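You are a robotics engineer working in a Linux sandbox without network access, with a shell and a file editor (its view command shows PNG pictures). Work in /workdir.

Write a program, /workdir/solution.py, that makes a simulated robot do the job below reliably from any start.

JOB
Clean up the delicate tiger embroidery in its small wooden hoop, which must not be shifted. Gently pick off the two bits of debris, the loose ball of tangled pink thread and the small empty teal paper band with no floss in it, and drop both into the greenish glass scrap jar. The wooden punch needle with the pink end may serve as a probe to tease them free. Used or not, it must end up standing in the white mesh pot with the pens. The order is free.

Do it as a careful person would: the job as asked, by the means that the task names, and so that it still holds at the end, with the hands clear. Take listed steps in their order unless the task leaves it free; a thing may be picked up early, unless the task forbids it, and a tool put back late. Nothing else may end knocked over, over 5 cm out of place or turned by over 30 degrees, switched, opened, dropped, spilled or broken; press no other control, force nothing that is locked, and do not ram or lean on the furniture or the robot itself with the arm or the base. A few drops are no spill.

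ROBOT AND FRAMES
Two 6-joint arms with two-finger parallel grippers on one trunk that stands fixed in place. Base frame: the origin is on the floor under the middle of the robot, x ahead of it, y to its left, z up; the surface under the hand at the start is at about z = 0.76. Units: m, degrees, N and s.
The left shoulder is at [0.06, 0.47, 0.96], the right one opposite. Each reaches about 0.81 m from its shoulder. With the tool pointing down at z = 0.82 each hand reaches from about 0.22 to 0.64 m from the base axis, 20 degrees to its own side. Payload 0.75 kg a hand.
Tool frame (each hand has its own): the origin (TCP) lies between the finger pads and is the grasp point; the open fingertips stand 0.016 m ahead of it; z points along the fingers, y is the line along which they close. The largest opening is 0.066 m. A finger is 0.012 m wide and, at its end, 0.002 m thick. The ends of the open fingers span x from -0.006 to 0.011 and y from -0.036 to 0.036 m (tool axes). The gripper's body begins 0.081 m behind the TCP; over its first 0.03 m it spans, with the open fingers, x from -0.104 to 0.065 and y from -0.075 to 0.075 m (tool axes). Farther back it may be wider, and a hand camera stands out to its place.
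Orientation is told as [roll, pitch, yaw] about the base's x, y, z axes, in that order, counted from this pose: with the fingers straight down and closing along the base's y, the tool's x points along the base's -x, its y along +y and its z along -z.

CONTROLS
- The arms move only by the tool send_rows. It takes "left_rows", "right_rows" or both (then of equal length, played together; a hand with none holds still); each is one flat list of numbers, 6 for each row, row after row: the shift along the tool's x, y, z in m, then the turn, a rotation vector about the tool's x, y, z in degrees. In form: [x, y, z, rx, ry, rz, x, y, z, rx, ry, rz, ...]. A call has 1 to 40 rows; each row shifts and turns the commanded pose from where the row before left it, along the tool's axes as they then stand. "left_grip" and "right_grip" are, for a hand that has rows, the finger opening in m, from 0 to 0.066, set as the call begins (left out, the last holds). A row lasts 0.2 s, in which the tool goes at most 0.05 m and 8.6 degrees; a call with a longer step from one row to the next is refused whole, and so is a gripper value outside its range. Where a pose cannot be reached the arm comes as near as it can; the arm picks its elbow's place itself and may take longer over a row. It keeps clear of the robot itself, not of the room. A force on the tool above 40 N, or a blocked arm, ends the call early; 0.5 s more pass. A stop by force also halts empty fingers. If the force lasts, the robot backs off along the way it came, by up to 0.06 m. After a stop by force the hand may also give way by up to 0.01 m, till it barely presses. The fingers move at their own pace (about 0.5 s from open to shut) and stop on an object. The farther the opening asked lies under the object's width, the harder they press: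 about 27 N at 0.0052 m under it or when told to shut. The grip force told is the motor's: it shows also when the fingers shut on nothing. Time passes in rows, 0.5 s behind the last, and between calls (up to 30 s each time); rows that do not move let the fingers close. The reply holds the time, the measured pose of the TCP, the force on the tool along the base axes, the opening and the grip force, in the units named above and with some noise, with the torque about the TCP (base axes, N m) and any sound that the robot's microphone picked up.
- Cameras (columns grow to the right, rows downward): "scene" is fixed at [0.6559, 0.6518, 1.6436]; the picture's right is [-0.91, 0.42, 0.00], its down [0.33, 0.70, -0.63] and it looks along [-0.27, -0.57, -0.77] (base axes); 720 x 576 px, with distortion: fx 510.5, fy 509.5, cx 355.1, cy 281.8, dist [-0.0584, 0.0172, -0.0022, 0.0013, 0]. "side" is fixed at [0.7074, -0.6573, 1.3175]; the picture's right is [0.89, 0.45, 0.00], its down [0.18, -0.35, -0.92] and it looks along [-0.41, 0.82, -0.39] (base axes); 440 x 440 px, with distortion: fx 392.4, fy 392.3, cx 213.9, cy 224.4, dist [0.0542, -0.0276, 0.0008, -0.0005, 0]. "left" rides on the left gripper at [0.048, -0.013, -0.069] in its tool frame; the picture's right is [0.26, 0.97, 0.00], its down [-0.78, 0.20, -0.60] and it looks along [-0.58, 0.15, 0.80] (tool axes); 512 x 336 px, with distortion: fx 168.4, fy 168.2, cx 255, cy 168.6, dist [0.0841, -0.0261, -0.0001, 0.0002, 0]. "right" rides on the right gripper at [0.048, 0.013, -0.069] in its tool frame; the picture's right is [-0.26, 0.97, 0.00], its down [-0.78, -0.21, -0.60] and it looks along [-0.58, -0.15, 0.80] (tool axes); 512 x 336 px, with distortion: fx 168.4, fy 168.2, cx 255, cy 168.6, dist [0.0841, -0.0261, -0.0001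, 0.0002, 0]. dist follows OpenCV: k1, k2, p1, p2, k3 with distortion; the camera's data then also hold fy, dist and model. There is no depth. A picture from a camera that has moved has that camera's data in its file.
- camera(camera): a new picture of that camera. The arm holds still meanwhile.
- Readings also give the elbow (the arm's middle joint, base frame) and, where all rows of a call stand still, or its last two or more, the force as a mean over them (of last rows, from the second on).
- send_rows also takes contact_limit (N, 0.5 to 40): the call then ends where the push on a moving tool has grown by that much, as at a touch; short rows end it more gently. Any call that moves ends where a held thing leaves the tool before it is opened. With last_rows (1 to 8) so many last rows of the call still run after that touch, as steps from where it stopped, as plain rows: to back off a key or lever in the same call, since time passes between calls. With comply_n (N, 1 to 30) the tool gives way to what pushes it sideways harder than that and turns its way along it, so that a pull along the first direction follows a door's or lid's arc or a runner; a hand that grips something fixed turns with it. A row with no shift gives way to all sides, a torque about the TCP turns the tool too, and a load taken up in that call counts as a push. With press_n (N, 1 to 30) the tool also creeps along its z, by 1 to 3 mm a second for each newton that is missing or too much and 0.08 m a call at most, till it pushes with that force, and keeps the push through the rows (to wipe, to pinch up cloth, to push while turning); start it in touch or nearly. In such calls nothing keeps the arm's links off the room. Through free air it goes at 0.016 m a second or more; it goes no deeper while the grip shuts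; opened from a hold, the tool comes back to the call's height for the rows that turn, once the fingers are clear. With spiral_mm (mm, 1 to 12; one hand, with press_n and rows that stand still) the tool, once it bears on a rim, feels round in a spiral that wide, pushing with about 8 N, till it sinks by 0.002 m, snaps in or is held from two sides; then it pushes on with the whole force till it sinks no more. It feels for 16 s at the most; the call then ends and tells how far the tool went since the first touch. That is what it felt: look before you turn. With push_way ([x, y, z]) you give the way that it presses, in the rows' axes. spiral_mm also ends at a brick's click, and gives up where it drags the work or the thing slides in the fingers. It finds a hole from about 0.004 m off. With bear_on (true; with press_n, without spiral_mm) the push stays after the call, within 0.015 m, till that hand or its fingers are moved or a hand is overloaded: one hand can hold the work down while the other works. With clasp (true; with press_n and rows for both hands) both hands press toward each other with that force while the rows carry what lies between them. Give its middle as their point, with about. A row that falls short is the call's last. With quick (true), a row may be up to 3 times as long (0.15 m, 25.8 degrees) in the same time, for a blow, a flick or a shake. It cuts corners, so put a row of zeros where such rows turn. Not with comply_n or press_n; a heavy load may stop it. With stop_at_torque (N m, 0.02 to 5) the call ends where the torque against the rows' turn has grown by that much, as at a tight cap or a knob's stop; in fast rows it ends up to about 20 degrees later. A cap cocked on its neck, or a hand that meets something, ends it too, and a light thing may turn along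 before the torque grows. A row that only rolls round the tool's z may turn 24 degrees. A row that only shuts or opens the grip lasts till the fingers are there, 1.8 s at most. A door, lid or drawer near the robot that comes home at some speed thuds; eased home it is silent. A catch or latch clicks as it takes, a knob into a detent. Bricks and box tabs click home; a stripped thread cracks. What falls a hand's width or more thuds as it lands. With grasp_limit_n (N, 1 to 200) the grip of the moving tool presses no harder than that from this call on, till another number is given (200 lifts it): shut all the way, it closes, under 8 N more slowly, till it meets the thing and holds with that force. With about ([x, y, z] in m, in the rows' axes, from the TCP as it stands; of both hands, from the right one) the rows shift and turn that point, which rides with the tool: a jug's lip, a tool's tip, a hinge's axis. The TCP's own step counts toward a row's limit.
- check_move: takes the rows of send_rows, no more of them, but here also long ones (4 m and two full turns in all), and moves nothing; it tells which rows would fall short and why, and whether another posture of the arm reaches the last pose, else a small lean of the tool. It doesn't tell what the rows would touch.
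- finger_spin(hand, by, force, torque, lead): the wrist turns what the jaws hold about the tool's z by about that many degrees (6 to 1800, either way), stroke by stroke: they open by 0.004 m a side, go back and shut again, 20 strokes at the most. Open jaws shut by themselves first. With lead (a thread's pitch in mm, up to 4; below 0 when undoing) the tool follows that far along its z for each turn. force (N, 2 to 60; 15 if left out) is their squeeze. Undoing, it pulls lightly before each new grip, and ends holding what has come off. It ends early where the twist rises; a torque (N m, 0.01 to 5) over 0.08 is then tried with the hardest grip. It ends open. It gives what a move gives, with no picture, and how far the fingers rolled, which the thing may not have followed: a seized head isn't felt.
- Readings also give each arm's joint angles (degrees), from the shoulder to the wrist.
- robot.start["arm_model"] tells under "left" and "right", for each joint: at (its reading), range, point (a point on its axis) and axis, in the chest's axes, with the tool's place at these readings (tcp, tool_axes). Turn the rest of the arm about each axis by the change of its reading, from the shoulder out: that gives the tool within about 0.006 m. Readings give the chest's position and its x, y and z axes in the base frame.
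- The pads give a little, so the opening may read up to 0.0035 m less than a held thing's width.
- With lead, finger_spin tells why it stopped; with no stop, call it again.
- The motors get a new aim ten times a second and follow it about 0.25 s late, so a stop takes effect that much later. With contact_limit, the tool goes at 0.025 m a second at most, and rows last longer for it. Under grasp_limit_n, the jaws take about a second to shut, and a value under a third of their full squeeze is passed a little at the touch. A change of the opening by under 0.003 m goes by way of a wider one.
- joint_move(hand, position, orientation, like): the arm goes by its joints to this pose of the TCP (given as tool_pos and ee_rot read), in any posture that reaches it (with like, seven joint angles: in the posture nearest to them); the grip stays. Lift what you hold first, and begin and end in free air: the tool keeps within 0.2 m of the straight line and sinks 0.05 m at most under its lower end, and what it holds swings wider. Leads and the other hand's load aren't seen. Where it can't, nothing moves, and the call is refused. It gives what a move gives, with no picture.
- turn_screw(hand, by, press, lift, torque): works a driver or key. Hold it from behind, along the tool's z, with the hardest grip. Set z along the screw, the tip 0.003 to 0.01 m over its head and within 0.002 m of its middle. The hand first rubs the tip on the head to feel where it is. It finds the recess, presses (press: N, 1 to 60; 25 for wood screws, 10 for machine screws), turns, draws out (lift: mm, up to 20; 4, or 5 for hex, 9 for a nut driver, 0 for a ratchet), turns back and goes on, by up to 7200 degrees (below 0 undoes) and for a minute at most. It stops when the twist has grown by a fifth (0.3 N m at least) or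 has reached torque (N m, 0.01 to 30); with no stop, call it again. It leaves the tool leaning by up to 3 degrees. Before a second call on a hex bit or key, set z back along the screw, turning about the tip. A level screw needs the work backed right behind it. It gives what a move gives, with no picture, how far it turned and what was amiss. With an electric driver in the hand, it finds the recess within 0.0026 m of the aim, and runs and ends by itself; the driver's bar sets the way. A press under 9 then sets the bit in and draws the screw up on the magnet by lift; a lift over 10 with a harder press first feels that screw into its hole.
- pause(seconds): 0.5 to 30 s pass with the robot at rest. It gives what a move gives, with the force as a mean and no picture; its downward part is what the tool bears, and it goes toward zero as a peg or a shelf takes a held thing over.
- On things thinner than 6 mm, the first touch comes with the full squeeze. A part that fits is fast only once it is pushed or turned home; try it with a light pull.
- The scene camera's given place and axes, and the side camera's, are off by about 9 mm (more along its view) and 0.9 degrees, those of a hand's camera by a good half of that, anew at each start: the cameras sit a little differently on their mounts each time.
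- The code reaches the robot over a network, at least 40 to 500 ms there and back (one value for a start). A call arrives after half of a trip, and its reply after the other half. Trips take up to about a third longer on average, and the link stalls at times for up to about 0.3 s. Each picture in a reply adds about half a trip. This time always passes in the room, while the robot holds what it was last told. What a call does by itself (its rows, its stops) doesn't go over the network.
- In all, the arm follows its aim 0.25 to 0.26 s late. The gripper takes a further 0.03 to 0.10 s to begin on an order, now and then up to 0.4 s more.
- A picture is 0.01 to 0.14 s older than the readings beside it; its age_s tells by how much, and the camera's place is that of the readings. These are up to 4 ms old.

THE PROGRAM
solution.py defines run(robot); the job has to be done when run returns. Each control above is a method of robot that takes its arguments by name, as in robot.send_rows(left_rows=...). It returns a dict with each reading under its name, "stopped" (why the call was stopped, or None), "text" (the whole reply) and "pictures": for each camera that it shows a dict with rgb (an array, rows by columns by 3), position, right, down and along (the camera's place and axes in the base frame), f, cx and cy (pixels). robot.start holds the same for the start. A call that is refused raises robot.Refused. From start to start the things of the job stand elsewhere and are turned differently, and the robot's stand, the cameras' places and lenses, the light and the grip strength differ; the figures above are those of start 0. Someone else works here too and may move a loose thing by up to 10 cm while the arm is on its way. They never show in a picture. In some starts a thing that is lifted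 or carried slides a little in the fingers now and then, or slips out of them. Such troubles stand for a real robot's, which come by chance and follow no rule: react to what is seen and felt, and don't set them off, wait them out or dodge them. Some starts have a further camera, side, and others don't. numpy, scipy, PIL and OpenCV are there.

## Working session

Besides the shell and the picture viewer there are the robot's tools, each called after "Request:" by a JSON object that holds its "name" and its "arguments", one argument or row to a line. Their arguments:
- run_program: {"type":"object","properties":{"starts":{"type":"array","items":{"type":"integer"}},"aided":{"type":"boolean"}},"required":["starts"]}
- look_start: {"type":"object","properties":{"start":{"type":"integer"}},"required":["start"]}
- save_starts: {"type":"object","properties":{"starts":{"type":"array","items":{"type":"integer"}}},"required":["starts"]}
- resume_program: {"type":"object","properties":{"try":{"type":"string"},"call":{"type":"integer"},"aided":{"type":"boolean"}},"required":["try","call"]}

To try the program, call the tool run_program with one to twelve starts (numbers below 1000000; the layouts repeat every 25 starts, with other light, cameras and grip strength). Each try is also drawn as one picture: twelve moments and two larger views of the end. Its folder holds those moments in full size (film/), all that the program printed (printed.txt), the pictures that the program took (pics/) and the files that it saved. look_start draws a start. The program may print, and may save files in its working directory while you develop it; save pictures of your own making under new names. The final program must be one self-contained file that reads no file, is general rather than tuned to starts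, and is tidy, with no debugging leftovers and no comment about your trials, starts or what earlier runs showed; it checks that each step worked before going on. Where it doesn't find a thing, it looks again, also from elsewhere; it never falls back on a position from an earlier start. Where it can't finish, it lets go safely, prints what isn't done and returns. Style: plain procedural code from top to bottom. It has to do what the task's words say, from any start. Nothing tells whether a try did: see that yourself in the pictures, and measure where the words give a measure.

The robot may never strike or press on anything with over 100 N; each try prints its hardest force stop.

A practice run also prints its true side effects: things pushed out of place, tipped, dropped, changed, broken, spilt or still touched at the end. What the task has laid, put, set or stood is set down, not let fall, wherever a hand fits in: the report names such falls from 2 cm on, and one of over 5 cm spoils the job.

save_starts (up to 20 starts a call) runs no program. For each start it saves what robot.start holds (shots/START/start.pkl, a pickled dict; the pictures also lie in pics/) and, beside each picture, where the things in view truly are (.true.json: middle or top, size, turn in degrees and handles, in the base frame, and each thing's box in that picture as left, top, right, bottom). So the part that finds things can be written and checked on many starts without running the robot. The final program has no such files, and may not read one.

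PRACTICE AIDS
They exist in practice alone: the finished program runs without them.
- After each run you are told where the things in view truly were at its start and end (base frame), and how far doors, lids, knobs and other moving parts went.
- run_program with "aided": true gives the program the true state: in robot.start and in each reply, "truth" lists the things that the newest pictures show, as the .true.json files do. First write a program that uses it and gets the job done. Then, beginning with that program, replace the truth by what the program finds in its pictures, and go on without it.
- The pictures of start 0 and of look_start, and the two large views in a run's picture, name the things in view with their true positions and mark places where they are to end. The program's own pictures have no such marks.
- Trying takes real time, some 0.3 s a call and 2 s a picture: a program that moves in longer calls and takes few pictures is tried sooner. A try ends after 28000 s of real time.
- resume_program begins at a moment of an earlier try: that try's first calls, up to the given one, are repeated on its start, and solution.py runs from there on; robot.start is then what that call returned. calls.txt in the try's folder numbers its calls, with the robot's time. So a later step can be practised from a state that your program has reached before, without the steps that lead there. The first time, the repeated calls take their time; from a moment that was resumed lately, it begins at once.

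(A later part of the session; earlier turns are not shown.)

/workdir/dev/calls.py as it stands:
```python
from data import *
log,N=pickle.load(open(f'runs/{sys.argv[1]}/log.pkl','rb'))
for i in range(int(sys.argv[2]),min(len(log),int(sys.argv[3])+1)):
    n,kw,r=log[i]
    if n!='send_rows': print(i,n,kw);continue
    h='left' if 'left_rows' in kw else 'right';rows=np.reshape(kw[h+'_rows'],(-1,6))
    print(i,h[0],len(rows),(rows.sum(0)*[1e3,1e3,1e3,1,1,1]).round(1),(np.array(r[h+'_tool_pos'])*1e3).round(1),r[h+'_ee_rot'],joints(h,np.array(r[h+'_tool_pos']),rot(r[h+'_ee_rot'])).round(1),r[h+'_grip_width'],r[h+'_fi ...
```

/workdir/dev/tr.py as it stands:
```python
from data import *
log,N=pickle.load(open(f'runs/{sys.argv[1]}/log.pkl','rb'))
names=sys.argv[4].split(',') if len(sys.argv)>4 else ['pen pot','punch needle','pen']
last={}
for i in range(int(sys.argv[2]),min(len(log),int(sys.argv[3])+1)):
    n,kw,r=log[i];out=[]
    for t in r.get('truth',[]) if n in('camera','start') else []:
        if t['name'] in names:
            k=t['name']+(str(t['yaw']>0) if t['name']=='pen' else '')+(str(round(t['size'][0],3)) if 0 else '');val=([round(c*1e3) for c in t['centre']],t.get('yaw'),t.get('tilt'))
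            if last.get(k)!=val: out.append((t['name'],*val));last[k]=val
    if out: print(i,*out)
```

Request:
{"name": "run_program", "arguments": {
  "starts": [9,10,11,12,13,14],
  "aided": true
}}

```text
start 9: the program ran to its end; ended at 329 s after 213 calls; force stops 0; side effects: none; picture: runs/030_start9/film.png
truly, at the start (base frame, m): thread tangle middle [0.654, 0.37, 0.781], turned 67.0 degrees; scrap jar middle [0.394, 0.164, 0.803], turned 82.0 degrees; empty skein band middle [0.646, 0.329, 0.775], turned -90.0 degrees; punch needle middle [0.414, 0.02, 0.769], turned -90.0 degrees; pen pot middle [0.35, -0.1, 0.809], turned -90.0 degrees; tiger embroidery hoop middle [0.664, 0.351, 0.767], turned -90.0 degrees; pen middle [0.343, -0.09, 0.823], turned 71.0 degrees; pen middle [0.35, -0.107, 0.823], turned -109.0 degrees; thread tangle middle [0.396, 0.181, 0.772], turned 82.0 degrees; thread tangle middle [0.378, 0.158, 0.772], turned 82.0 degrees; parked thread middle [0.642, 0.395, 0.773]; linen cloth middle [0.636, 0.384, 0.764]; parked thread middle [0.645, 0.398, 0.773]; floss cone middle [0.565, -0.22, 0.824], turned -90.0 degrees; practice hoop middle [0.59, -0.048, 0.765], turned -70.0 degrees; parked thread middle [0.695, 0.331, 0.772]
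truly, at the end (base frame, m): thread tangle middle [0.411, 0.155, 0.775], turned 42.0 degrees; scrap jar middle [0.394, 0.164, 0.803], turned 82.0 degrees; empty skein band middle [0.396, 0.157, 0.774], turned -119.0 degrees; punch needle middle [0.37, -0.111, 0.827], turned -117.0 degrees; pen pot middle [0.35, -0.1, 0.809], turned -90.0 degrees; tiger embroidery hoop middle [0.664, 0.351, 0.767], turned -90.0 degrees; winder crank middle [0.534, -0.43, 0.823], turned to 0.0 degrees (shut 0.0, open 360.0); winder chuck middle [0.565, -0.33, 0.806], turned to 0.0 degrees (shut 0.0, open 360.0); thread tangle middle [0.396, 0.181, 0.772], turned 82.0 degrees; floss cone middle [0.565, -0.22, 0.824], turned -90.0 degrees; thread tangle middle [0.378, 0.158, 0.772], turned 82.0 degrees; pen middle [0.35, -0.107, 0.823], turned -109.0 degrees; parked thread middle [0.639, 0.387, 0.773]; parked thread middle [0.645, 0.398, 0.774]; linen cloth middle [0.636, 0.384, 0.764]; pen middle [0.343, -0.09, 0.823], turned 71.0 degrees
truly, parts that move: winder crank turns from 0 (shut) to 360 (open) degrees: 0 at the start, 0 to 0 on the way, 0 at the end; winder chuck turns from 0 (shut) to 360 (open) degrees: 0 at the start, 0 to 0 on the way, 0 at the end; hoop thumb screw turns from -360 (shut) to 360 (open) degrees: -0 at the start, -0 to -0 on the way, -0 at the end; practice hoop screw turns from -360 (shut) to 0 (open) degrees: 0 at the start, 0 to 0 on the way, 0 at the end
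Done.

start 10: the program ran to its end; ended at 618 s after 395 calls; force stops 0; side effects: none; picture: runs/030_start10/film.png
truly, at the start (base frame, m): thread tangle middle [0.654, 0.37, 0.781], turned 67.0 degrees; scrap jar middle [0.468, 0.221, 0.803], turned 10.0 degrees; empty skein band middle [0.646, 0.33, 0.775], turned -90.0 degrees; punch needle middle [0.414, 0.02, 0.769], turned -90.0 degrees; pen pot middle [0.35, -0.1, 0.809], turned -90.0 degrees; tiger embroidery hoop middle [0.664, 0.352, 0.767], turned -90.0 degrees; pen middle [0.343, -0.09, 0.823], turned 71.0 degrees; pen middle [0.35, -0.107, 0.823], turned -109.0 degrees; thread tangle middle [0.457, 0.234, 0.772], turned 10.0 degrees; thread tangle middle [0.485, 0.224, 0.772], turned 10.0 degrees; parked thread middle [0.645, 0.399, 0.773]; linen cloth middle [0.636, 0.384, 0.764]; parked thread middle [0.695, 0.331, 0.772]; practice hoop middle [0.59, -0.048, 0.765], turned -70.0 degrees; butter floss skein middle [0.692, 0.504, 0.766], turned -90.0 degrees; hoop thumb screw middle [0.721, 0.376, 0.769], turned to -0.0 degrees (shut -360.0, open 360.0)
truly, at the end (base frame, m): thread tangle middle [0.733, 0.371, 0.783], turned 96.0 degrees; scrap jar middle [0.468, 0.221, 0.803], turned 10.0 degrees; empty skein band middle [0.467, 0.216, 0.774], turned -138.0 degrees; punch needle middle [0.369, -0.113, 0.827], turned -127.0 degrees; pen pot middle [0.35, -0.1, 0.809], turned -90.0 degrees; tiger embroidery hoop middle [0.665, 0.352, 0.767], turned -90.0 degrees; winder crank middle [0.534, -0.43, 0.823], turned to 0.0 degrees (shut 0.0, open 360.0); winder chuck middle [0.565, -0.33, 0.806], turned to 0.0 degrees (shut 0.0, open 360.0); thread tangle middle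 [0.457, 0.234, 0.772], turned 10.0 degrees; thread tangle middle [0.485, 0.224, 0.772], turned 10.0 degrees; floss cone middle [0.565, -0.22, 0.824], turned -90.0 degrees; parked thread middle [0.646, 0.392, 0.783]; pen middle [0.35, -0.107, 0.823], turned -109.0 degrees; linen cloth middle [0.637, 0.384, 0.764]; pen middle [0.343, -0.09, 0.823], turned 71.0 degrees
truly, parts that move: hoop thumb screw turns from -360 (shut) to 360 (open) degrees: -0 at the start, -0 to -0 on the way, 0 at the end; winder crank turns from 0 (shut) to 360 (open) degrees: 0 at the start, 0 to 0 on the way, 0 at the end; winder chuck turns from 0 (shut) to 360 (open) degrees: 0 at the start, 0 to 0 on the way, 0 at the end; practice hoop screw turns from -360 (shut) to 0 (open) degrees: 0 at the start, 0 to 0 on the way, 0 at the end
Not done: the thread tangle is not in the scrap jar.

start 11: the program ran to its end; ended at 686 s after 436 calls; force stops 0; side effects: none; picture: runs/030_start11/film.png
truly, at the start (base frame, m): thread tangle middle [0.654, 0.37, 0.781], turned 67.0 degrees; scrap jar middle [0.509, 0.219, 0.803], turned -125.0 degrees; empty skein band middle [0.646, 0.329, 0.775], turned -90.0 degrees; punch needle middle [0.414, 0.02, 0.769], turned -90.0 degrees; pen pot middle [0.35, -0.1, 0.809], turned -90.0 degrees; tiger embroidery hoop middle [0.664, 0.351, 0.767], turned -90.0 degrees; pen middle [0.343, -0.09, 0.823], turned 71.0 degrees; pen middle [0.35, -0.107, 0.823], turned -109.0 degrees; thread tangle middle [0.499, 0.205, 0.772], turned -125.0 degrees; practice hoop middle [0.59, -0.048, 0.765], turned -70.0 degrees; thread tangle middle [0.526, 0.218, 0.772], turned -125.0 degrees; floss cone middle [0.565, -0.22, 0.824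], turned -90.0 degrees
truly, at the end (base frame, m): thread tangle middle [0.496, 0.236, 0.776], turned 34.0 degrees; scrap jar middle [0.509, 0.219, 0.803], turned -125.0 degrees; empty skein band middle [0.506, 0.225, 0.773], turned -151.0 degrees; punch needle middle [0.414, 0.02, 0.769], turned -90.0 degrees; pen pot middle [0.35, -0.1, 0.809], turned -90.0 degrees; tiger embroidery hoop middle [0.663, 0.352, 0.767], turned -90.0 degrees; winder crank middle [0.534, -0.43, 0.823], turned to 0.0 degrees (shut 0.0, open 360.0); winder chuck middle [0.565, -0.33, 0.806], turned to 0.0 degrees (shut 0.0, open 360.0); floss cone middle [0.565, -0.22, 0.824], turned -90.0 degrees; thread tangle middle [0.499, 0.204, 0.772], turned -125.0 degrees; thread tangle middle [0.528, 0.217, 0.772], turned -124.0 degrees; pen middle [0.35, -0.107, 0.823], turned -109.0 degrees; linen cloth middle [0.636, 0.385, 0.764]; pen middle [0.343, -0.09, 0.823], turned 71.0 degrees
truly, parts that move: winder crank turns from 0 (shut) to 360 (open) degrees: 0 at the start, 0 to 0 on the way, 0 at the end; winder chuck turns from 0 (shut) to 360 (open) degrees: 0 at the start, 0 to 0 on the way, 0 at the end; hoop thumb screw turns from -360 (shut) to 360 (open) degrees: -0 at the start, -0 to -0 on the way, 0 at the end; practice hoop screw turns from -360 (shut) to 0 (open) degrees: 0 at the start, 0 to 0 on the way, 0 at the end
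Not done: the punch needle does not stand in the pen pot.

start 12: the program ran to its end; ended at 550 s after 313 calls; force stops 0; side effects: none; picture: runs/030_start12/film.png
truly, at the start (base frame, m): thread tangle middle [0.654, 0.37, 0.781], turned 67.0 degrees; scrap jar middle [0.336, 0.198, 0.803], turned -56.0 degrees; empty skein band middle [0.646, 0.33, 0.775], turned -90.0 degrees; punch needle middle [0.414, 0.02, 0.769], turned -90.0 degrees; pen pot middle [0.35, -0.1, 0.809], turned -90.0 degrees; tiger embroidery hoop middle [0.664, 0.352, 0.767], turned -90.0 degrees; pen middle [0.343, -0.09, 0.823], turned 71.0 degrees; pen middle [0.35, -0.107, 0.823], turned -109.0 degrees; thread tangle middle [0.346, 0.184, 0.772], turned -56.0 degrees; thread tangle middle [0.343, 0.213, 0.772], turned -56.0 degrees; practice hoop middle [0.59, -0.048, 0.765], turned -70.0 degrees; floss cone middle [0.565, -0.22, 0.824], turned -90.0 degrees; linen cloth middle [0.636, 0.384, 0.764]; parked thread middle [0.695, 0.331, 0.772]
truly, at the end (base frame, m): thread tangle middle [0.327, 0.194, 0.775], turned 105.0 degrees; scrap jar middle [0.336, 0.198, 0.803], turned -56.0 degrees; empty skein band middle [0.337, 0.201, 0.787], turned -151.0 degrees; punch needle middle [0.37, -0.109, 0.827], turned -98.0 degrees; pen pot middle [0.35, -0.1, 0.809], turned -90.0 degrees; tiger embroidery hoop middle [0.664, 0.352, 0.767], turned -90.0 degrees; winder crank middle [0.534, -0.43, 0.823], turned to 0.0 degrees (shut 0.0, open 360.0); winder chuck middle [0.565, -0.33, 0.806], turned to 0.0 degrees (shut 0.0, open 360.0); thread tangle middle [0.344, 0.214, 0.772], turned -57.0 degrees; thread tangle middle [0.346, 0.182, 0.772],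 turned -55.0 degrees; floss cone middle [0.565, -0.22, 0.824], turned -90.0 degrees; parked thread middle [0.638, 0.386, 0.773]; pen middle [0.35, -0.107, 0.823], turned -109.0 degrees; parked thread middle [0.645, 0.399, 0.773]; linen cloth middle [0.636, 0.384, 0.764]; pen middle [0.343, -0.09, 0.823], turned 71.0 degrees
truly, parts that move: winder crank turns from 0 (shut) to 360 (open) degrees: 0 at the start, 0 to 0 on the way, 0 at the end; winder chuck turns from 0 (shut) to 360 (open) degrees: 0 at the start, 0 to 0 on the way, 0 at the end; hoop thumb screw turns from -360 (shut) to 360 (open) degrees: -0 at the start, -0 to -0 on the way, 0 at the end; practice hoop screw turns from -360 (shut) to 0 (open) degrees: 0 at the start, 0 to 0 on the way, 0 at the end
Done.

start 13: the program ran to its end; ended at 340 s after 206 calls; force stops 0; side effects: none; picture: runs/030_start13/film.png
truly, at the start (base frame, m): thread tangle middle [0.654, 0.37, 0.781], turned 67.0 degrees; scrap jar middle [0.293, 0.147, 0.803], turned -151.0 degrees; empty skein band middle [0.646, 0.33, 0.775], turned -90.0 degrees; punch needle middle [0.414, 0.02, 0.769], turned -90.0 degrees; pen pot middle [0.35, -0.1, 0.809], turned -90.0 degrees; tiger embroidery hoop middle [0.664, 0.352, 0.767], turned -90.0 degrees; pen middle [0.343, -0.09, 0.823], turned 71.0 degrees; pen middle [0.35, -0.107, 0.823], turned -109.0 degrees; thread tangle middle [0.308, 0.138, 0.772], turned -151.0 degrees; thread tangle middle [0.278, 0.139, 0.772], turned -151.0 degrees; practice hoop middle [0.59, -0.048, 0.765], turned -70.0 degrees; floss cone middle [0.565, -0.22, 0.824], turned -90.0 degrees
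truly, at the end (base frame, m): thread tangle middle [0.301, 0.166, 0.776], turned -59.0 degrees; scrap jar middle [0.293, 0.147, 0.803], turned -151.0 degrees; empty skein band middle [0.292, 0.146, 0.782], turned -168.0 degrees; punch needle middle [0.37, -0.112, 0.827], turned -123.0 degrees; pen pot middle [0.35, -0.1, 0.809], turned -90.0 degrees; tiger embroidery hoop middle [0.664, 0.352, 0.767], turned -90.0 degrees; winder crank middle [0.534, -0.43, 0.823], turned to 0.0 degrees (shut 0.0, open 360.0); winder chuck middle [0.565, -0.33, 0.806], turned to 0.0 degrees (shut 0.0, open 360.0); floss cone middle [0.565, -0.22, 0.824], turned -90.0 degrees; pen middle [0.35, -0.107, 0.823], turned -109.0 degrees; parked thread middle [0.642, 0.396, 0.773]; parked thread middle [0.645, 0.399, 0.773]; thread tangle middle [0.309, 0.138, 0.772], turned -148.0 degrees; linen cloth middle [0.636, 0.384, 0.764]; thread tangle middle [0.278, 0.138, 0.772], turned -150.0 degrees; pen middle [0.343, -0.09, 0.823], turned 71.0 degrees
truly, parts that move: winder crank turns from 0 (shut) to 360 (open) degrees: 0 at the start, 0 to 0 on the way, 0 at the end; winder chuck turns from 0 (shut) to 360 (open) degrees: 0 at the start, 0 to 0 on the way, 0 at the end; hoop thumb screw turns from -360 (shut) to 360 (open) degrees: -0 at the start, -0 to -0 on the way, 0 at the end; practice hoop screw turns from -360 (shut) to 0 (open) degrees: 0 at the start, 0 to 0 on the way, 0 at the end
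Done.

start 14: the program ran to its end; ended at 588 s after 337 calls; force stops 0; side effects: none; picture: runs/030_start14/film.png
truly, at the start (base frame, m): thread tangle middle [0.654, 0.37, 0.781], turned 67.0 degrees; scrap jar middle [0.487, 0.158, 0.803], turned -29.0 degrees; empty skein band middle [0.646, 0.329, 0.775], turned -90.0 degrees; punch needle middle [0.414, 0.02, 0.769], turned -90.0 degrees; pen pot middle [0.35, -0.1, 0.809], turned -90.0 degrees; tiger embroidery hoop middle [0.664, 0.351, 0.767], turned -90.0 degrees; pen middle [0.343, -0.09, 0.823], turned 71.0 degrees; pen middle [0.35, -0.107, 0.823], turned -109.0 degrees; thread tangle middle [0.502, 0.15, 0.772], turned -29.0 degrees; thread tangle middle [0.487, 0.175, 0.772], turned -29.0 degrees; practice hoop middle [0.59, -0.048, 0.765], turned -70.0 degrees; floss cone middle [0.565, -0.22, 0.824], turned -90.0 degrees; linen cloth middle [0.636, 0.384, 0.764]; parked thread middle [0.645, 0.398, 0.773]
truly, at the end (base frame, m): thread tangle middle [0.473, 0.146, 0.772], turned 106.0 degrees; scrap jar middle [0.487, 0.158, 0.803], turned -29.0 degrees; empty skein band middle [0.488, 0.155, 0.782], turned -142.0 degrees; punch needle middle [0.37, -0.111, 0.827], turned -123.0 degrees; pen pot middle [0.35, -0.1, 0.809], turned -90.0 degrees; tiger embroidery hoop middle [0.664, 0.351, 0.767], turned -90.0 degrees; winder crank middle [0.534, -0.43, 0.823], turned to 0.0 degrees (shut 0.0, open 360.0); winder chuck middle [0.565, -0.33, 0.806], turned to 0.0 degrees (shut 0.0, open 360.0); floss cone middle [0.565, -0.22, 0.824], turned -90.0 degrees; parked thread middle [0.645, 0.398, 0.773]; pen middle [0.35, -0.107, 0.823], turned -109.0 degrees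; linen cloth middle [0.636, 0.384, 0.764]; thread tangle middle [0.487, 0.175, 0.772], turned -29.0 degrees; pen middle [0.343, -0.09, 0.823], turned 71.0 degrees
truly, parts that move: winder crank turns from 0 (shut) to 360 (open) degrees: 0 at the start, 0 to 0 on the way, 0 at the end; winder chuck turns from 0 (shut) to 360 (open) degrees: 0 at the start, 0 to 0 on the way, 0 at the end; hoop thumb screw turns from -360 (shut) to 360 (open) degrees: -0 at the start, -0 to -0 on the way, 0 at the end; practice hoop screw turns from -360 (shut) to 0 (open) degrees: 0 at the start, 0 to 0 on the way, 0 at the end
Done.
```

```bash
cd /workdir; python3 dev/rep.py 030
```

```text
start10 thread top 27 | tangle[3] gap 11.3 w 0.1 tangle[0] gap 5.5 w 0.0 tangle[0] gap 3.4 w 0.0 jar:0 jar:0 cand [759.4 364. ] True cand [749.6 357.5] False jar:0 jar:0 cand [892.9 259.8] False jar:0 jar:0 cand [870.2 251. ] False jar:0 jar:0 cand [870. 251.] False jar:0 jar:0 cand [870.2 252.1] False jar:0 jar:0 cand [870.1 251.1] False jar:0 jar:0 cand [869.9 251.2] False jar:0 jar:0 cand [870.1 251.4] False jar:0 jar:0 cand [869.9 251. ] False band[3] gap 1.9 w 26.0 lift(tilt 0.7 miss 0) jar:304 
     left needle[3] w 17.8 held [-7.3  7. ] slope -3 plan [  9. -12.] gap 5.5 free 5.2 [-30.   6.] r0.67 st134/2.2 r0.84 st104/0.9 r0.79 st51/2.1 in [0.4 0.4 0.7] stand 0.62
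start11 thread top 10 | tangle[3] gap 2.2 w 18.5 lift(tilt 0.6 miss 0) jar:42 band[3] gap 0.7 w 26.2 lift(tilt 0.3 miss 0) jar:296 
     left NOT HELD 
     left NOT HELD 
     left NOT HELD 
     left NOT HELD 
     left NOT HELD 
     left NOT HELD 
     left NOT HELD 
     left NOT HELD 
     left NOT HELD 
     left NOT HELD
start12 thread top 10 | tangle[3] gap 3.2 w 22.4 lift(tilt 0.5 miss 0) jar:183 band[3] gap 6.8 w 0.4 band[0] gap 6.1 w 0.0 band[0] gap 5.8 w 21.6 lift(tilt 0.2 miss 0) band[3] gap 3.8 w 25.8 lift(tilt 0.5 miss 0) jar:368 
     left NOT HELD 
     left needle[14] w 17.6 held [-13.9  10. ] slope -1 plan [ 9. -6.] gap 6.2 free 6.3 [-20.   6.] r0.73 st122/21.6 r0.71 st107/1.3 r0.77 st50/1.5 in [ 0.5 -0.5  0.5] stand 0.62
start13 thread top 10 | tangle[3] gap 5.9 w 21.1 lift(tilt 0.3 miss 0) jar:182 band[3] gap 4.5 w 26.1 lift(tilt 0.5 miss 0) jar:319 
     left needle[4] w 17.7 held [-4.3  8.5] slope 2 plan [12. -9.] gap 5.1 free 9.4 [-25.   6.] r0.74 st137/9.6 r0.79 st106/1.1 r0.73 st52/1.6 in [-0.3 -0.3 -0.2] stand 0.67
start14 thread top 10 | tangle[3] gap 7.8 w 19.4 lift(tilt 0.4 miss 0) jar:145 band[3] gap 1.5 w 25.9 lift(tilt 0.6 miss 0) jar:312 
     left NOT HELD 
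     left NOT HELD 
     left NOT HELD 
     left NOT HELD 
     left needle[33] w 17.4 held [-8.6  7. ] slope -5 plan [12. -6.] gap 3.7 free 3.6 [-20.   6.] r0.67 st136/13.9 r0.67 st105/2.0 r0.80 st48/2.5 in [ 1.4 -0.5 -0.8] stand 0.58
start9 thread top 11 | tangle[3] gap 7.5 w 16.8 lift(tilt 0.8 miss 0) jar:203 band[3] gap 3.2 w 26.0 lift(tilt 0.4 miss 0) jar:178 
     left needle[6] w 17.4 held [-5.6 11.3] slope -2 plan [12. -6.] gap 5.8 free 8.8 [-20.   6.] r0.77 st141/12.9 r0.77 st107/2.4 r0.86 st51/2.4 in [-0.3  0.2 -0. ] stand 0.63
```

```bash
cd /workdir && head -10 runs/030_start10/notes.txt | cut -c1-200; python3 dev/calls.py 030_start10 17 50 | cut -c1-170; grep -A9 " hand " runs/030_start11/notes.txt | head -14 | cut -c1-200;  grep -A32 " hand " runs/030_start14/notes.txt | grep -v lying| head -18 | cut -c1-200
```

```text
18 off 0.065 0.06707 [0.001 -0.0004 0] [12.8 -1.7 -71.7] [-11.73 23.89 28.56 5.137 73.44 58.83]
20 off 0.024 0.01789 [0.0006 0.0027 0] [11.7 -1.3 -71.8] [-11.47 24.66 39.33 5.148 64.6 58.43]
30 off 0.024 0.007642 [-0.0005 0.0024 0] [10.6 -0.8 -71.7] [-11.5 23.89 39.71 5.048 64.65 58.34]
36 down thread tangle 0.006342 [0.0011 0.0018 0.0008] [-11.53 23.35 39.99 5.011 63.92 58.37]
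38 shut thread tangle 0.01134 0.0001
46 down thread tangle 0.004842 [0.0002 0.0017 -0.0007] [-11.58 23.01 39.57 5.062 64.5 58.36]
48 shut thread tangle 0.005542 0
55 down thread tangle 0.003742 [0.0002 0.0024 -0.0017] [-11.54 22.82 39.39 5.107 64.63 58.29]
57 shut thread tangle 0.003442 0
71 in jar thread tangle 0 0.8485 [-0.0457 0.0567 0.2551]
17 l 8 [-8.1 -4.4 97.7 -0.2 -0.2 -0.1] [670.5 360.8 864.5] [12.8, -1.7, -71.7] [-11.7  23.9  28.6   5.1  73.4  58.8] 0.0401 0.1 [-27.0, 6.0, 0.4] 
18 camera {'camera': 'left'}
19 l 10 [  9.6 -15.3  25.   -0.1  -0.3  -0.2] [656.8 365.5 815.9] [11.7, -1.3, -71.8] [-11.5  24.7  39.3   5.1  64.6  58.4] 0.0401 0.0 [24.6, -5.4, -3.9] 
20 camera {'camera': 'left'}
21 l 2 [-1.8  0.5 -1.8 -0.  -0.2  0.2] [656.  365.2 816. ] [11.5, -1.2, -71.7] [-11.5  24.7  39.3   5.2  64.9  58.3] 0.0401 0.1 [5.5, -1.3, -4.6] 
22 l 2 [ 1.  -2.8  6.5  0.6  0.3  0.1] [655.8 365.5 813.6] [11.7, -1.2, -71.8] [-11.5  24.7  39.9   5.3  64.1  58.3] 0.0401 0.1 [7.5, -0.9, -3.9] 
23 l 2 [ 1.  -2.9  6.5  0.6  0.3  0.1] [654.4 365.7 809.3] [11.5, -1.2, -71.9] [-11.5  24.6  40.5   5.2  63.6  58.4] 0.0401 0.1 [19.1, -4.3, -1.5] 
24 l 2 [ 0.5 -1.4  3.   0.3  0.2  0. ] [654.4 365.9 812.8] [11.3, -1.0, -71.8] [-11.5  24.7  39.9   5.2  64.5  58.4] 0.0401 0.0 [-18.1, 3.0, -1.3] 
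25 l 2 [ 0.5 -1.5  3.4  0.3  0.2  0. ] [655.2 365.7 812.1] [11.5, -1.2, -71.8] [-11.5  24.6  40.    5.2  64.1  58.4] 0.0401 0.1 [10.6, -2.3, 2.3] 
26 l 2 [ 0.4 -1.   2.4  0.2  0.1  0. ] [654.4 365.8 813.7] [11.3, -1.0, -71.7] [-11.5  24.7  39.8   5.2  64.7  58.3] 0.0401 0.0 [-24.6, 5.6, 1.4] 
27 l 2 [ 0.4 -1.2  2.8  0.2  0.1  0. ] [655.4 365.6 813.8] [11.5, -1.2, -71.8] [-11.5  24.7  39.8   5.1  64.4  58.4] 0.0401 0.0 [4.3, -1.3, 5.3] 
28 l 2 [ 0.4 -1.2  2.8  0.2  0.1  0. ] [655.4 365.3 811.8] [11.6, -1.2, -71.8] [-11.5  24.6  40.    5.2  64.   58.3] 0.0401 0.1 [4.0, -0.4, 4.7] 
29 l 2 [ 0.3 -1.   2.2  0.2  0.1  0. ] [652.7 365.6 805.5] [10.6, -0.8, -71.7] [-11.5  23.9  39.7   5.   64.7  58.3] 0.0401 0.0 [-12.9, 3.4, 3.2] 
30 camera {'camera': 'left'}
31 l 2 [0. 0. 0. 0. 0. 0.] [652.7 365.5 805.3] [10.6, -0.8, -71.7] [-11.5  23.9  39.7   5.1  64.6  58.3] 0.0401 0.1 [-12.4, 2.8, 2.6] 
32 l 2 [ 0.4 -1.2  2.8  0.2  0.1  0. ] [652.4 365.5 802.6] [10.5, -0.8, -71.7] [-11.5  23.7  39.8   5.   64.4  58.3] 0.0401 0.0 [-12.7, 2.5, 4.4] 
33 l 2 [ 0.3 -1.   2.2  0.2  0.1  0. ] [652.2 365.5 801.6] [10.5, -0.8, -71.7] [-11.5  23.6  40.    5.   64.2  58.3] 0.0401 0.1 [-12.6, 3.0, 2.4] 
34 l 2 [ 0.3 -0.8  1.8  0.2  0.1  0. ] [652.3 365.5 800.9] [10.5, -0.7, -71.7] [-11.5  23.5  39.8   5.1  64.3  58.3] 0.0401 0.1 [-2.9, 0.5, 4.7] 
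35 l 2 [ 0.2 -0.6  1.4  0.1  0.1  0. ] [652.5 365.3 799.6] [10.5, -0.8, -71.8] [-11.5  23.4  39.9   5.   64.1  58.4] 0.0401 0.1 [0.1, -0.7, 4.9] 
36 l 2 [ 0.1 -0.4  0.8  0.1  0.   0. ] [652.3 365.2 798.7] [10.5, -0.8, -71.8] [-11.5  23.3  40.    5.   63.9  58.4] 0.0401 0.1 [5.4, -0.4, 5.1] 
37 l 2 [ -1.8   5.2 -12.2  -1.1  -0.6  -0.1] [651.5 365.7 800.5] [10.2, -0.6, -71.7] [-11.5  23.4  39.7   5.   64.6  58.3] 0.0401 0.0 [-18.1, 3.6, -1.1] 
38 l 2 [0. 0. 0. 0. 0. 0.] [652.2 365.1 803.7] [10.5, -0.6, -71.8] [-11.6  23.7  39.7   5.2  64.7  58.3] 0.0001 11.5 [-10.8, 1.9, 0.5] 
39 l 2 [0. 0. 0. 0. 0. 0.] [652.3 365.1 803.7] [10.5, -0.6, -71.8] [-11.6  23.7  39.6   5.2  64.7  58.3] 0.0001 12.7 [-9.5, 2.1, 1.0] 
40 l 2 [0. 0. 0. 0. 0. 0.] [652.2 365.2 804.2] [10.4, -0.6, -71.7] [-11.6  23.6  39.5   5.1  64.9  58.3] 0.0404 0.0 [-13.2, 2.1, 0.2] 
41 l 2 [0. 0. 0. 0. 0. 0.] [652.3 365.2 804.2] [10.4, -0.6, -71.7] [-11.6  23.6  39.4   5.1  65.   58.3] 0.0404 0.1 [-12.6, 2.1, -0.1] 
42 l 2 [ 1.  -2.8  6.4  0.6  0.3  0.1] [651.  365.3 800.1] [10.3, -0.6, -71.8] [-11.6  23.6  40.1   5.1  64.3  58.3] 0.0404 0.0 [-14.5, 2.8, 0.6] 
43 l 2 [ 0.4 -1.2  2.9  0.3  0.1  0. ] [651.1 365.3 800.1] [10.3, -0.6, -71.8] [-11.6  23.5  40.1   5.1  64.3  58.3] 0.0404 0.0 [-9.2, 1.5, 2.9] 
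44 l 2 [ 0.3 -0.8  1.8  0.2  0.1  0. ] [650.9 365.3 797.5] [10.0, -0.4, -71.8] [-11.6  23.1  39.6   5.1  64.7  58.4] 0.0404 0.1 [-25.2, 5.7, 2.2] 
45 l 2 [ 0.1 -0.3  0.8  0.1  0.   0. ] [651.  365.3 797.5] [10.0, -0.4, -71.8] [-11.6  23.   39.5   5.1  64.7  58.4] 0.0404 0.0 [-13.9, 2.0, 2.9] 
46 l 2 [ 0.1 -0.3  0.8  0.1  0.   0. ] [651.4 365.1 797.2] [10.1, -0.5, -71.8] [-11.6  23.   39.6   5.1  64.5  58.4] 0.0404 0.1 [3.4, -1.1, 3.9] 
47 l 2 [ -1.5   4.2 -10.   -0.9  -0.5  -0.1] [652.5 365.3 799.5] [10.2, -0.5, -71.7] [-11.6  23.   39.1   5.1  64.9  58.3] 0.0404 0.2 [12.7, -2.7, 1.0] 
48 l 2 [0. 0. 0. 0. 0. 0.] [650.6 365.9 797.9] [9.9, -0.3, -71.7] [-11.5  23.1  39.5   5.1  64.9  58.3] 0.0 11.8 [-16.4, 2.9, -1.4] 
49 l 2 [0. 0. 0. 0. 0. 0.] [650.8 365.9 798.1] [9.9, -0.3, -71.7] [-11.5  23.   39.4   5.1  65.   58.3] 0.0 12.1 [-15.3, 2.3, -0.7] 
50 l 2 [0. 0. 0. 0. 0. 0.] [651.6 365.7 798.1] [10.1, -0.5, -71.7] [-11.5  23.1  39.5   5.1  64.6  58.3] 0.0401 0.0 [6.2, -0.9, 0.3] 
134 hand left {end:[0.4667 0.0378 0.769] way:[-1 -0 0]} [22.62 0.9277]
139 lying 1.198 {end:[0.4809 0.0315 0.7551] way:[-0.9885 0.0175 0.1503] rating:[1]}
143 lying 0.9143 {end:[0.4804 0.0285 0.7644] way:[-0.9998 -0.0186 0.006] rating:[0.6571]}
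143 off 0.06 0.06544 [-0.0149 0.0157 0] [-8.7 1.7 1.2] [-44.46 20.92 27.09 -7.419 78.86 -44.67]
145 lying 0.7714 {end:[0.4803 0.026 0.7665] way:[-0.9997 -0.0175 -0.0151] rating:[0.5714]}
145 off 0.024 0.01862 [-0.0023 0.0063 0] [-7.8 2.1 1] [-44.47 16.17 26.31 -7.171 75.85 -44.11]
147 lying 0.7714 {end:[0.4803 0.0261 0.7665] way:[-0.9996 -0.0179 -0.0198] rating:[0.5714]}
147 off 0.024 0.01837 [-0.0043 0.0035 0] [-7.8 2.1 0.7] [-44.8 16.15 26.31 -7.171 75.82 -44.13]
149 lying 0.7714 {end:[0.4803 0.026 0.7667] way:[-0.9995 -0.0177 -0.0243] rating:[0.5857]}
149 off 0.024 0.01802 [-0.0044 0.0034 0] [-7.8 2.1 0.7] [-44.81 16.13 26.31 -7.17 75.8 -44.14]
--
155 in hand None
158 lying 1.2 {end:[0.4656 0.0392 0.7673] way:[-0.9993 -0.0232 0.0282] rating:[0.9571]}
164 pens (([-0.0176 -0.0261 0.006] [0.0079 0.048 0.1244]) ([0.0097 0.03 0.006] [-0.0164 -0.0459 0.1232]))
137 hand left {end:[0.4654 0.0143 0.769] way:[-1 0.0009 0]} [17.58 0.9519]
146 off 0.06 0.05536 [-0.0105 0.0036 0] [-4.1 -6.4 1.3] [-48.95 20.23 26.31 2.341 76.68 -50.41]
148 off 0.024 0.02444 [-0.0008 -0.0042 0] [-4.4 -6 0.9] [-48.46 17.35 26.31 1.738 73.8 -49.51]
150 off 0.024 0.02402 [-0.0039 -0.0026 0] [-4.4 -6 0.9] [-48.2 17.31 26.31 1.704 73.75 -49.24]
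152 off 0.024 0.0224 [0.0041 -0.0006 0] [-4.4 -5.9 0.9] [-47.83 17.24 26.31 1.577 73.74 -48.85]
154 off 0.024 0.0208 [-0.0041 -0 0] [-3.5 -5.8 0.3] [-48.15 17.13 26.31 2.082 74.36 -48.72]
156 off 0.024 0.02031 [0.0046 0.0031 0] [-3.2 -5.6 0.2] [-47.76 17.12 26.31 2.078 74.69 -48.24]
158 off 0.024 0.02106 [-0.0034 -0.0008 0] [-3.7 -5.9 1.2] [-48.18 17.13 26.31 2.136 74.18 -49.66]
158 in hand None
167 pens (([-0.0194 -0.0248 0.006] [0.0085 0.0478 0.1248]) ([0.0097 0.03 0.006] [-0.0164 -0.0459 0.1232]))
168 hand left {end:[0.4653 0.0142 0.769] way:[-1 0.0028 0]} [17.67 1.206]
177 off 0.06 0.05663 [-0.011 0.005 0] [-3.9 -5.9 1] [-48.85 20.43 26.31 2.029 77.34 -49.98]
179 off 0.024 0.02537 [-0.0037 -0.0037 0] [-4.3 -6.3 0.8] [-48.39 17.42 26.31 2.018 73.74 -49.39]
181 off 0.024 0.02259 [0.0052 -0.0017 0] [-4.4 -6.4 0.8] [-47.94 17.24 26.31 1.971 73.41 -48.93]
183 off 0.024 0.02174 [-0.0038 -0.0007 0] [-3.7 -5.8 0.3] [-48.11 17.17 26.31 1.94 74.25 -48.64]
185 off 0.024 0.02025 [0.0024 0.0021 0] [-3.3 -5.5 0.3] [-47.84 17.12 26.31 1.952 74.69 -48.4]
187 off 0.024 0.02174 [0.0034 -0.0016 0] [-3.9 -5.9 0.7] [-48.04 17.14 26.31 1.922 74.01 -48.96]
189 off 0.024 0.02027 [-0.0029 -0.0024 0] [-3.9 -5.9 0.8] [-48.14 17.05 26.31 1.947 73.93 -49.17]
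```

```bash
cd /workdir && grep -n -B4 -A12 "down paper" runs/030_start12/notes.txt | grep -v lift | head -16 | cut -c1-200; python3 dev/calls.py 030_start12 72 104 | cut -c1-170 | grep -v camera | head -28; python3 dev/tr.py 030_start12 60 160 "empty skein band"; grep "off 0.024\|down" runs/030_start1[134]/notes.txt runs/030_start9/notes.txt | grep -B1 "down [pt]" | cut -c15-160
```

```text
14-65 in jar thread tangle 183 0.8052 [-0.0418 0.0282 0.2607]
15-77 off 0.065 0.06662 [-0.0001 -0.007 0] [3 -17.5 17.8] [-18.45 23.59 29.66 13.37 71.89 -39.54]
16-79 off 0.024 0.01534 [0.0002 0.002 0] [3 -16.3 17.5] [-17.52 24.52 41.31 13.33 62.1 -40.56]
17-89 off 0.024 0.00983 [-0.0004 0.0028 0] [3.2 -15.6 17.3] [-17.36 24.12 41.55 12.99 62.06 -40.15]
18:94 down paper band 0.00403 [-0.0011 0.0027 0.0007] [-17.36 23.37 41.8 13.01 62.05 -40.11]
19-96 shut paper band 0.00683 0.0004
20:107 down paper band 0.00613 [0.002 0.0016 0.0027] [-17.51 23.15 41.07 13.47 62.02 -40.31]
21-109 shut paper band 0.00613 0
22:123 down paper band 0.00513 [0.001 0.0024 0.0017] [-17.45 23.18 41.28 13.4 62.07 -40.64]
23-125 shut paper band 0.00583 0.0216
25-139 off 0.065 0.06233 [0.0004 -0.0051 0] [3.2 -17.2 13.4] [-16.61 24.66 32.56 12.11 69.1 -33.54]
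26-141 off 0.024 0.01838 [0.0024 0.0003 0] [3.1 -16.4 13.1] [-16.02 24.58 40.89 12.14 61.31 -34.25]
27-154 off 0.024 0.009304 [0.0009 0.0002 0] [3.2 -15.7 13.2] [-16.01 24.26 41.91 11.96 60.65 -34.46]
28:158 down paper band 0.004304 [0.0006 -0.0003 0.001] [-16.05 23.3 41.54 11.91 61.2 -34.32]
29-160 shut paper band 0.003804 0.0258
37-181 jar [0.002 0.0008 0.0019] 0.5998
72 l 2 [-4.7  0.6 -9.9  0.1 -1.  -0. ] [611.7 367.1 921.1] [0.1, -18.1, -10.6] [-10.6  47.1  61.2   0.1  57.8  -0.1] 0.0659 0.1 [7.0, -1.6, 2.6] 
73 l 2 [0. 0. 0. 0. 0. 0.] [611.7 367.1 921.1] [0.1, -18.1, -10.6] [-10.6  47.1  61.2   0.1  57.8  -0.1] 0.038 0.0 [-0.6, 1.0, -0.4] 
74 l 5 [-16.5   0.1 -47.   -0.   -1.   -0. ] [610.2 366.7 951.8] [0.0, -17.2, -10.6] [-10.6  48.2  56.8   0.   64.2  -0. ] 0.038 0.1 [-1.1, 0.6, -9.0] 
75 l 12 [-25.5 -43.   22.5 -11.4   2.8 -27.1] [646.1 324.6 961.3] [3.2, -17.5, 17.6] [-18.1  31.9  26.3  12.8  83.3 -36.3] 0.038 0.0 [-30.5, 11.7, -7.5] 
76 l 9 [ 16.2 -18.7 103.7   0.2   0.2   0.1] [662.9 315.2 860.2] [3.0, -17.5, 17.8] [-18.4  23.6  29.7  13.4  71.9 -39.5] 0.038 0.1 [-5.6, 1.2, 3.3] 
78 l 11 [14.5 13.5 25.   1.2 -0.5 -0.4] [649.6 326.6 808.6] [3.0, -16.3, 17.5] [-17.5  24.5  41.3  13.3  62.1 -40.6] 0.038 0.1 [20.8, -7.4, -5.2] 
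80 l 2 [-0.5 -1.6 -1.9  0.2 -0.   0.1] [649.5 326.7 809.1] [3.0, -16.2, 17.4] [-17.5  24.5  41.2  13.2  62.2 -40.4] 0.038 0.0 [5.4, -2.2, -6.2] 
81 l 2 [ 3.4  0.7  6.3 -0.4  0.5  0.1] [649.7 327.1 809.3] [2.9, -16.3, 17.4] [-17.4  24.7  41.5  13.2  62.  -40.3] 0.038 0.0 [16.5, -5.9, -3.0] 
82 l 2 [ 3.4  0.7  6.3 -0.4  0.5  0.1] [649.3 327.  807.7] [2.9, -16.3, 17.4] [-17.5  24.6  41.7  13.2  61.7 -40.4] 0.038 0.0 [9.5, -3.5, 0.6] 
83 l 2 [ 2.1  0.4  4.  -0.2  0.3  0.1] [649.4 327.2 807.4] [2.9, -16.3, 17.4] [-17.4  24.6  41.7  13.2  61.7 -40.4] 0.038 0.0 [-8.3, 2.6, 0.4] 
84 l 2 [ 1.3  0.3  2.4 -0.1  0.2  0.1] [649.2 326.8 807.3] [2.8, -16.2, 17.4] [-17.4  24.6  41.7  13.1  61.7 -40.3] 0.038 0.1 [-14.3, 3.9, 1.3] 
85 l 2 [ 1.2  0.3  2.3 -0.1  0.2  0. ] [649.2 326.9 807.2] [2.8, -16.2, 17.4] [-17.4  24.6  41.7  13.1  61.7 -40.3] 0.038 0.0 [-6.7, 1.3, 3.1] 
86 l 2 [ 1.2  0.3  2.2 -0.1  0.2  0. ] [648.9 327.4 805.2] [3.0, -15.9, 17.4] [-17.4  24.2  41.4  13.   62.  -40.2] 0.038 0.0 [-20.0, 5.4, 3.5] 
87 l 2 [ 0.7  0.1  1.3 -0.1  0.1  0. ] [648.6 327.6 804.1] [3.0, -16.0, 17.4] [-17.4  24.3  41.7  13.1  61.7 -40.4] 0.038 0.1 [8.1, -4.2, 3.8] 
88 l 2 [ 0.4  0.1  0.8 -0.   0.1  0. ] [647.6 327.9 802.8] [3.2, -15.6, 17.3] [-17.4  24.1  41.6  13.   62.1 -40.2] 0.038 0.0 [-27.0, 9.2, 1.7] 
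90 l 2 [0. 0. 0. 0. 0. 0.] [647.9 327.8 803. ] [3.2, -15.7, 17.3] [-17.4  24.1  41.5  13.1  62.  -40.2] 0.038 0.1 [-21.0, 8.0, 2.7] 
91 l 2 [ 1.4  0.3  2.7 -0.2  0.2  0.1] [647.9 327.5 802.6] [3.1, -15.7, 17.3] [-17.4  24.1  41.6  13.   61.9 -40.2] 0.038 0.1 [-12.1, 3.2, 3.7] 
92 l 2 [ 1.4  0.3  2.7 -0.2  0.2  0.1] [647.8 327.6 800.9] [3.1, -15.7, 17.3] [-17.4  24.   41.7  13.   61.6 -40.2] 0.038 0.0 [6.3, -2.6, 4.9] 
93 l 2 [ 1.4  0.3  2.7 -0.2  0.2  0.1] [644.4 329.  794.4] [3.7, -14.9, 17.1] [-17.3  23.6  42.1  13.   61.8 -40.1] 0.038 0.1 [-24.1, 8.0, 2.0] 
94 l 2 [ 0.4  0.1  0.7 -0.   0.1  0. ] [644.5 329.  793.6] [3.8, -14.8, 17.1] [-17.4  23.4  41.8  13.   62.  -40.1] 0.038 0.1 [-26.7, 7.8, 2.6] 
95 l 2 [-4.4 -0.9 -8.7  0.5 -0.7 -0.2] [646.2 328.3 796.3] [3.6, -15.0, 17.1] [-17.4  23.4  41.3  12.9  62.3 -40. ] 0.038 0.1 [-21.7, 7.5, 0.3] 
96 l 2 [0. 0. 0. 0. 0. 0.] [647.2 327.9 796.4] [3.4, -15.2, 17.1] [-17.3  23.3  41.2  12.9  62.  -40. ] 0.0004 0.6 [10.6, -3.8, 1.3] 
97 l 2 [0. 0. 0. 0. 0. 0.] [647.2 327.9 796.4] [3.4, -15.3, 17.1] [-17.4  23.4  41.4  13.   61.9 -40. ] 0.0004 0.6 [10.5, -4.0, 1.8] 
98 l 2 [0. 0. 0. 0. 0. 0.] [647.1 328.2 796.5] [3.5, -15.2, 17.1] [-17.3  23.3  41.2  13.   62.1 -40. ] 0.038 0.1 [-4.8, 2.7, 0.7] 
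99 l 2 [0. 0. 0. 0. 0. 0.] [647.1 328.2 796.5] [3.5, -15.2, 17.1] [-17.3  23.3  41.2  13.   62.1 -40. ] 0.038 0.0 [-4.9, 1.4, -0.4] 
100 l 2 [ 2.9  0.6  5.4 -0.3  0.5  0.1] [647.2 327.9 795.9] [3.3, -15.3, 17.1] [-17.3  23.4  41.5  12.9  61.7 -40. ] 0.038 0.3 [-13.4, 4.5, 2.2] 
101 l 2 [ 1.4  0.3  2.7 -0.2  0.2  0.1] [646.7 328.2 795.9] [3.4, -15.1, 17.4] [-17.3  23.3  41.3  12.9  62.1 -40.2] 0.0381 0.0 [-25.9, 8.2, 3.2] 
102 l 2 [ 1.   0.2  2.  -0.1  0.2  0. ] [646.9 328.4 796.1] [3.4, -15.1, 17.4] [-17.3  23.3  41.2  12.9  62.1 -40.2] 0.0378 0.1 [-8.2, 2.0, 5.7] 
65 ('empty skein band', [646, 330, 775], -90.0, 0)
127 ('empty skein band', [649, 340, 775], -91.0, 0)
133 ('empty skein band', [650, 341, 775], -94.0, 0)
11/notes.txt:28 off 0.024 0.00957 [0.003 -0.0009 0] [10 3.5 -75.3] [-12.62 20.37 32.78 8.121 70.43 60.74]
11/notes.txt:33 down thread tangle 0.00427 [0.0019 -0.0006 -0.0014] [-12.58 19.17 32.39 8.071 71.18 60.81]

11/notes.txt:88 off 0.024 0.009556 [0.0017 -0.0004 0] [3.1 -14 20.4] [-16.97 21.63 36.74 11.98 66.04 -41.78]
11/notes.txt:94 down paper band 0.001056 [0.0015 -0.0004 -0.0024] [-17 20.52 36.79 12.11 65.97 -41.74]

13/notes.txt:33 off 0.024 0.008769 [0.001 0.0001 0] [11 -3 -73.7] [-10.98 25.16 42 2.712 62.04 61.39]
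13/notes.txt:37 down thread tangle 0.006169 [0.0021 0.0004 0.0007] [-10.97 24.41 42.08 2.709 61.66 61.41]

13/notes.txt:91 off 0.024 0.008645 [0.0015 -0.0013 0] [-3 -13.2 22.8] [-15.5 25.33 43.69 6.681 59.54 -40.74]
13/notes.txt:95 down paper band 0.003645 [0.0021 -0.0009 0.0003] [-15.5 24.51 43.68 6.684 59.37 -40.74]

14/notes.txt:32 off 0.024 0.009648 [0.002 0.0005 0] [9.6 -1.9 -74.8] [-10.72 23.51 38.54 2.739 65.53 63]
14/notes.txt:38 down thread tangle 0.006448 [0.0032 0.0006 0.0009] [-10.73 22.85 38.92 2.757 64.94 62.96]

14/notes.txt:92 off 0.024 0.008393 [-0.0001 0.0019 0] [-1.5 -11.9 20.5] [-14.87 24.24 41.59 6.359 62.18 -37.66]
14/notes.txt:97 down paper band 0.0009931 [-0.001 0.003 -0.0024] [-14.79 23.17 41.48 6.16 62.45 -37.52]

9/notes.txt:27 off 0.024 0.007567 [0.0016 0.0001 0] [11.1 -2.7 -73.1] [-10.97 24.89 41.48 3.18 62.37 60.66]
9/notes.txt:31 down thread tangle 0.006267 [0.0022 0 0.0008] [-10.96 24.1 41.21 3.054 62.48 60.75]

9/notes.txt:86 off 0.024 0.01025 [0.0017 -0.0011 0] [-3.8 -13.9 27.9] [-15.82 25.25 43.17 7.85 59.56 -46.49]
9/notes.txt:92 down paper band 0.004148 [0.0015 0.0002 0.001] [-15.86 24.48 43.48 8.203 59.34 -46.67]
```

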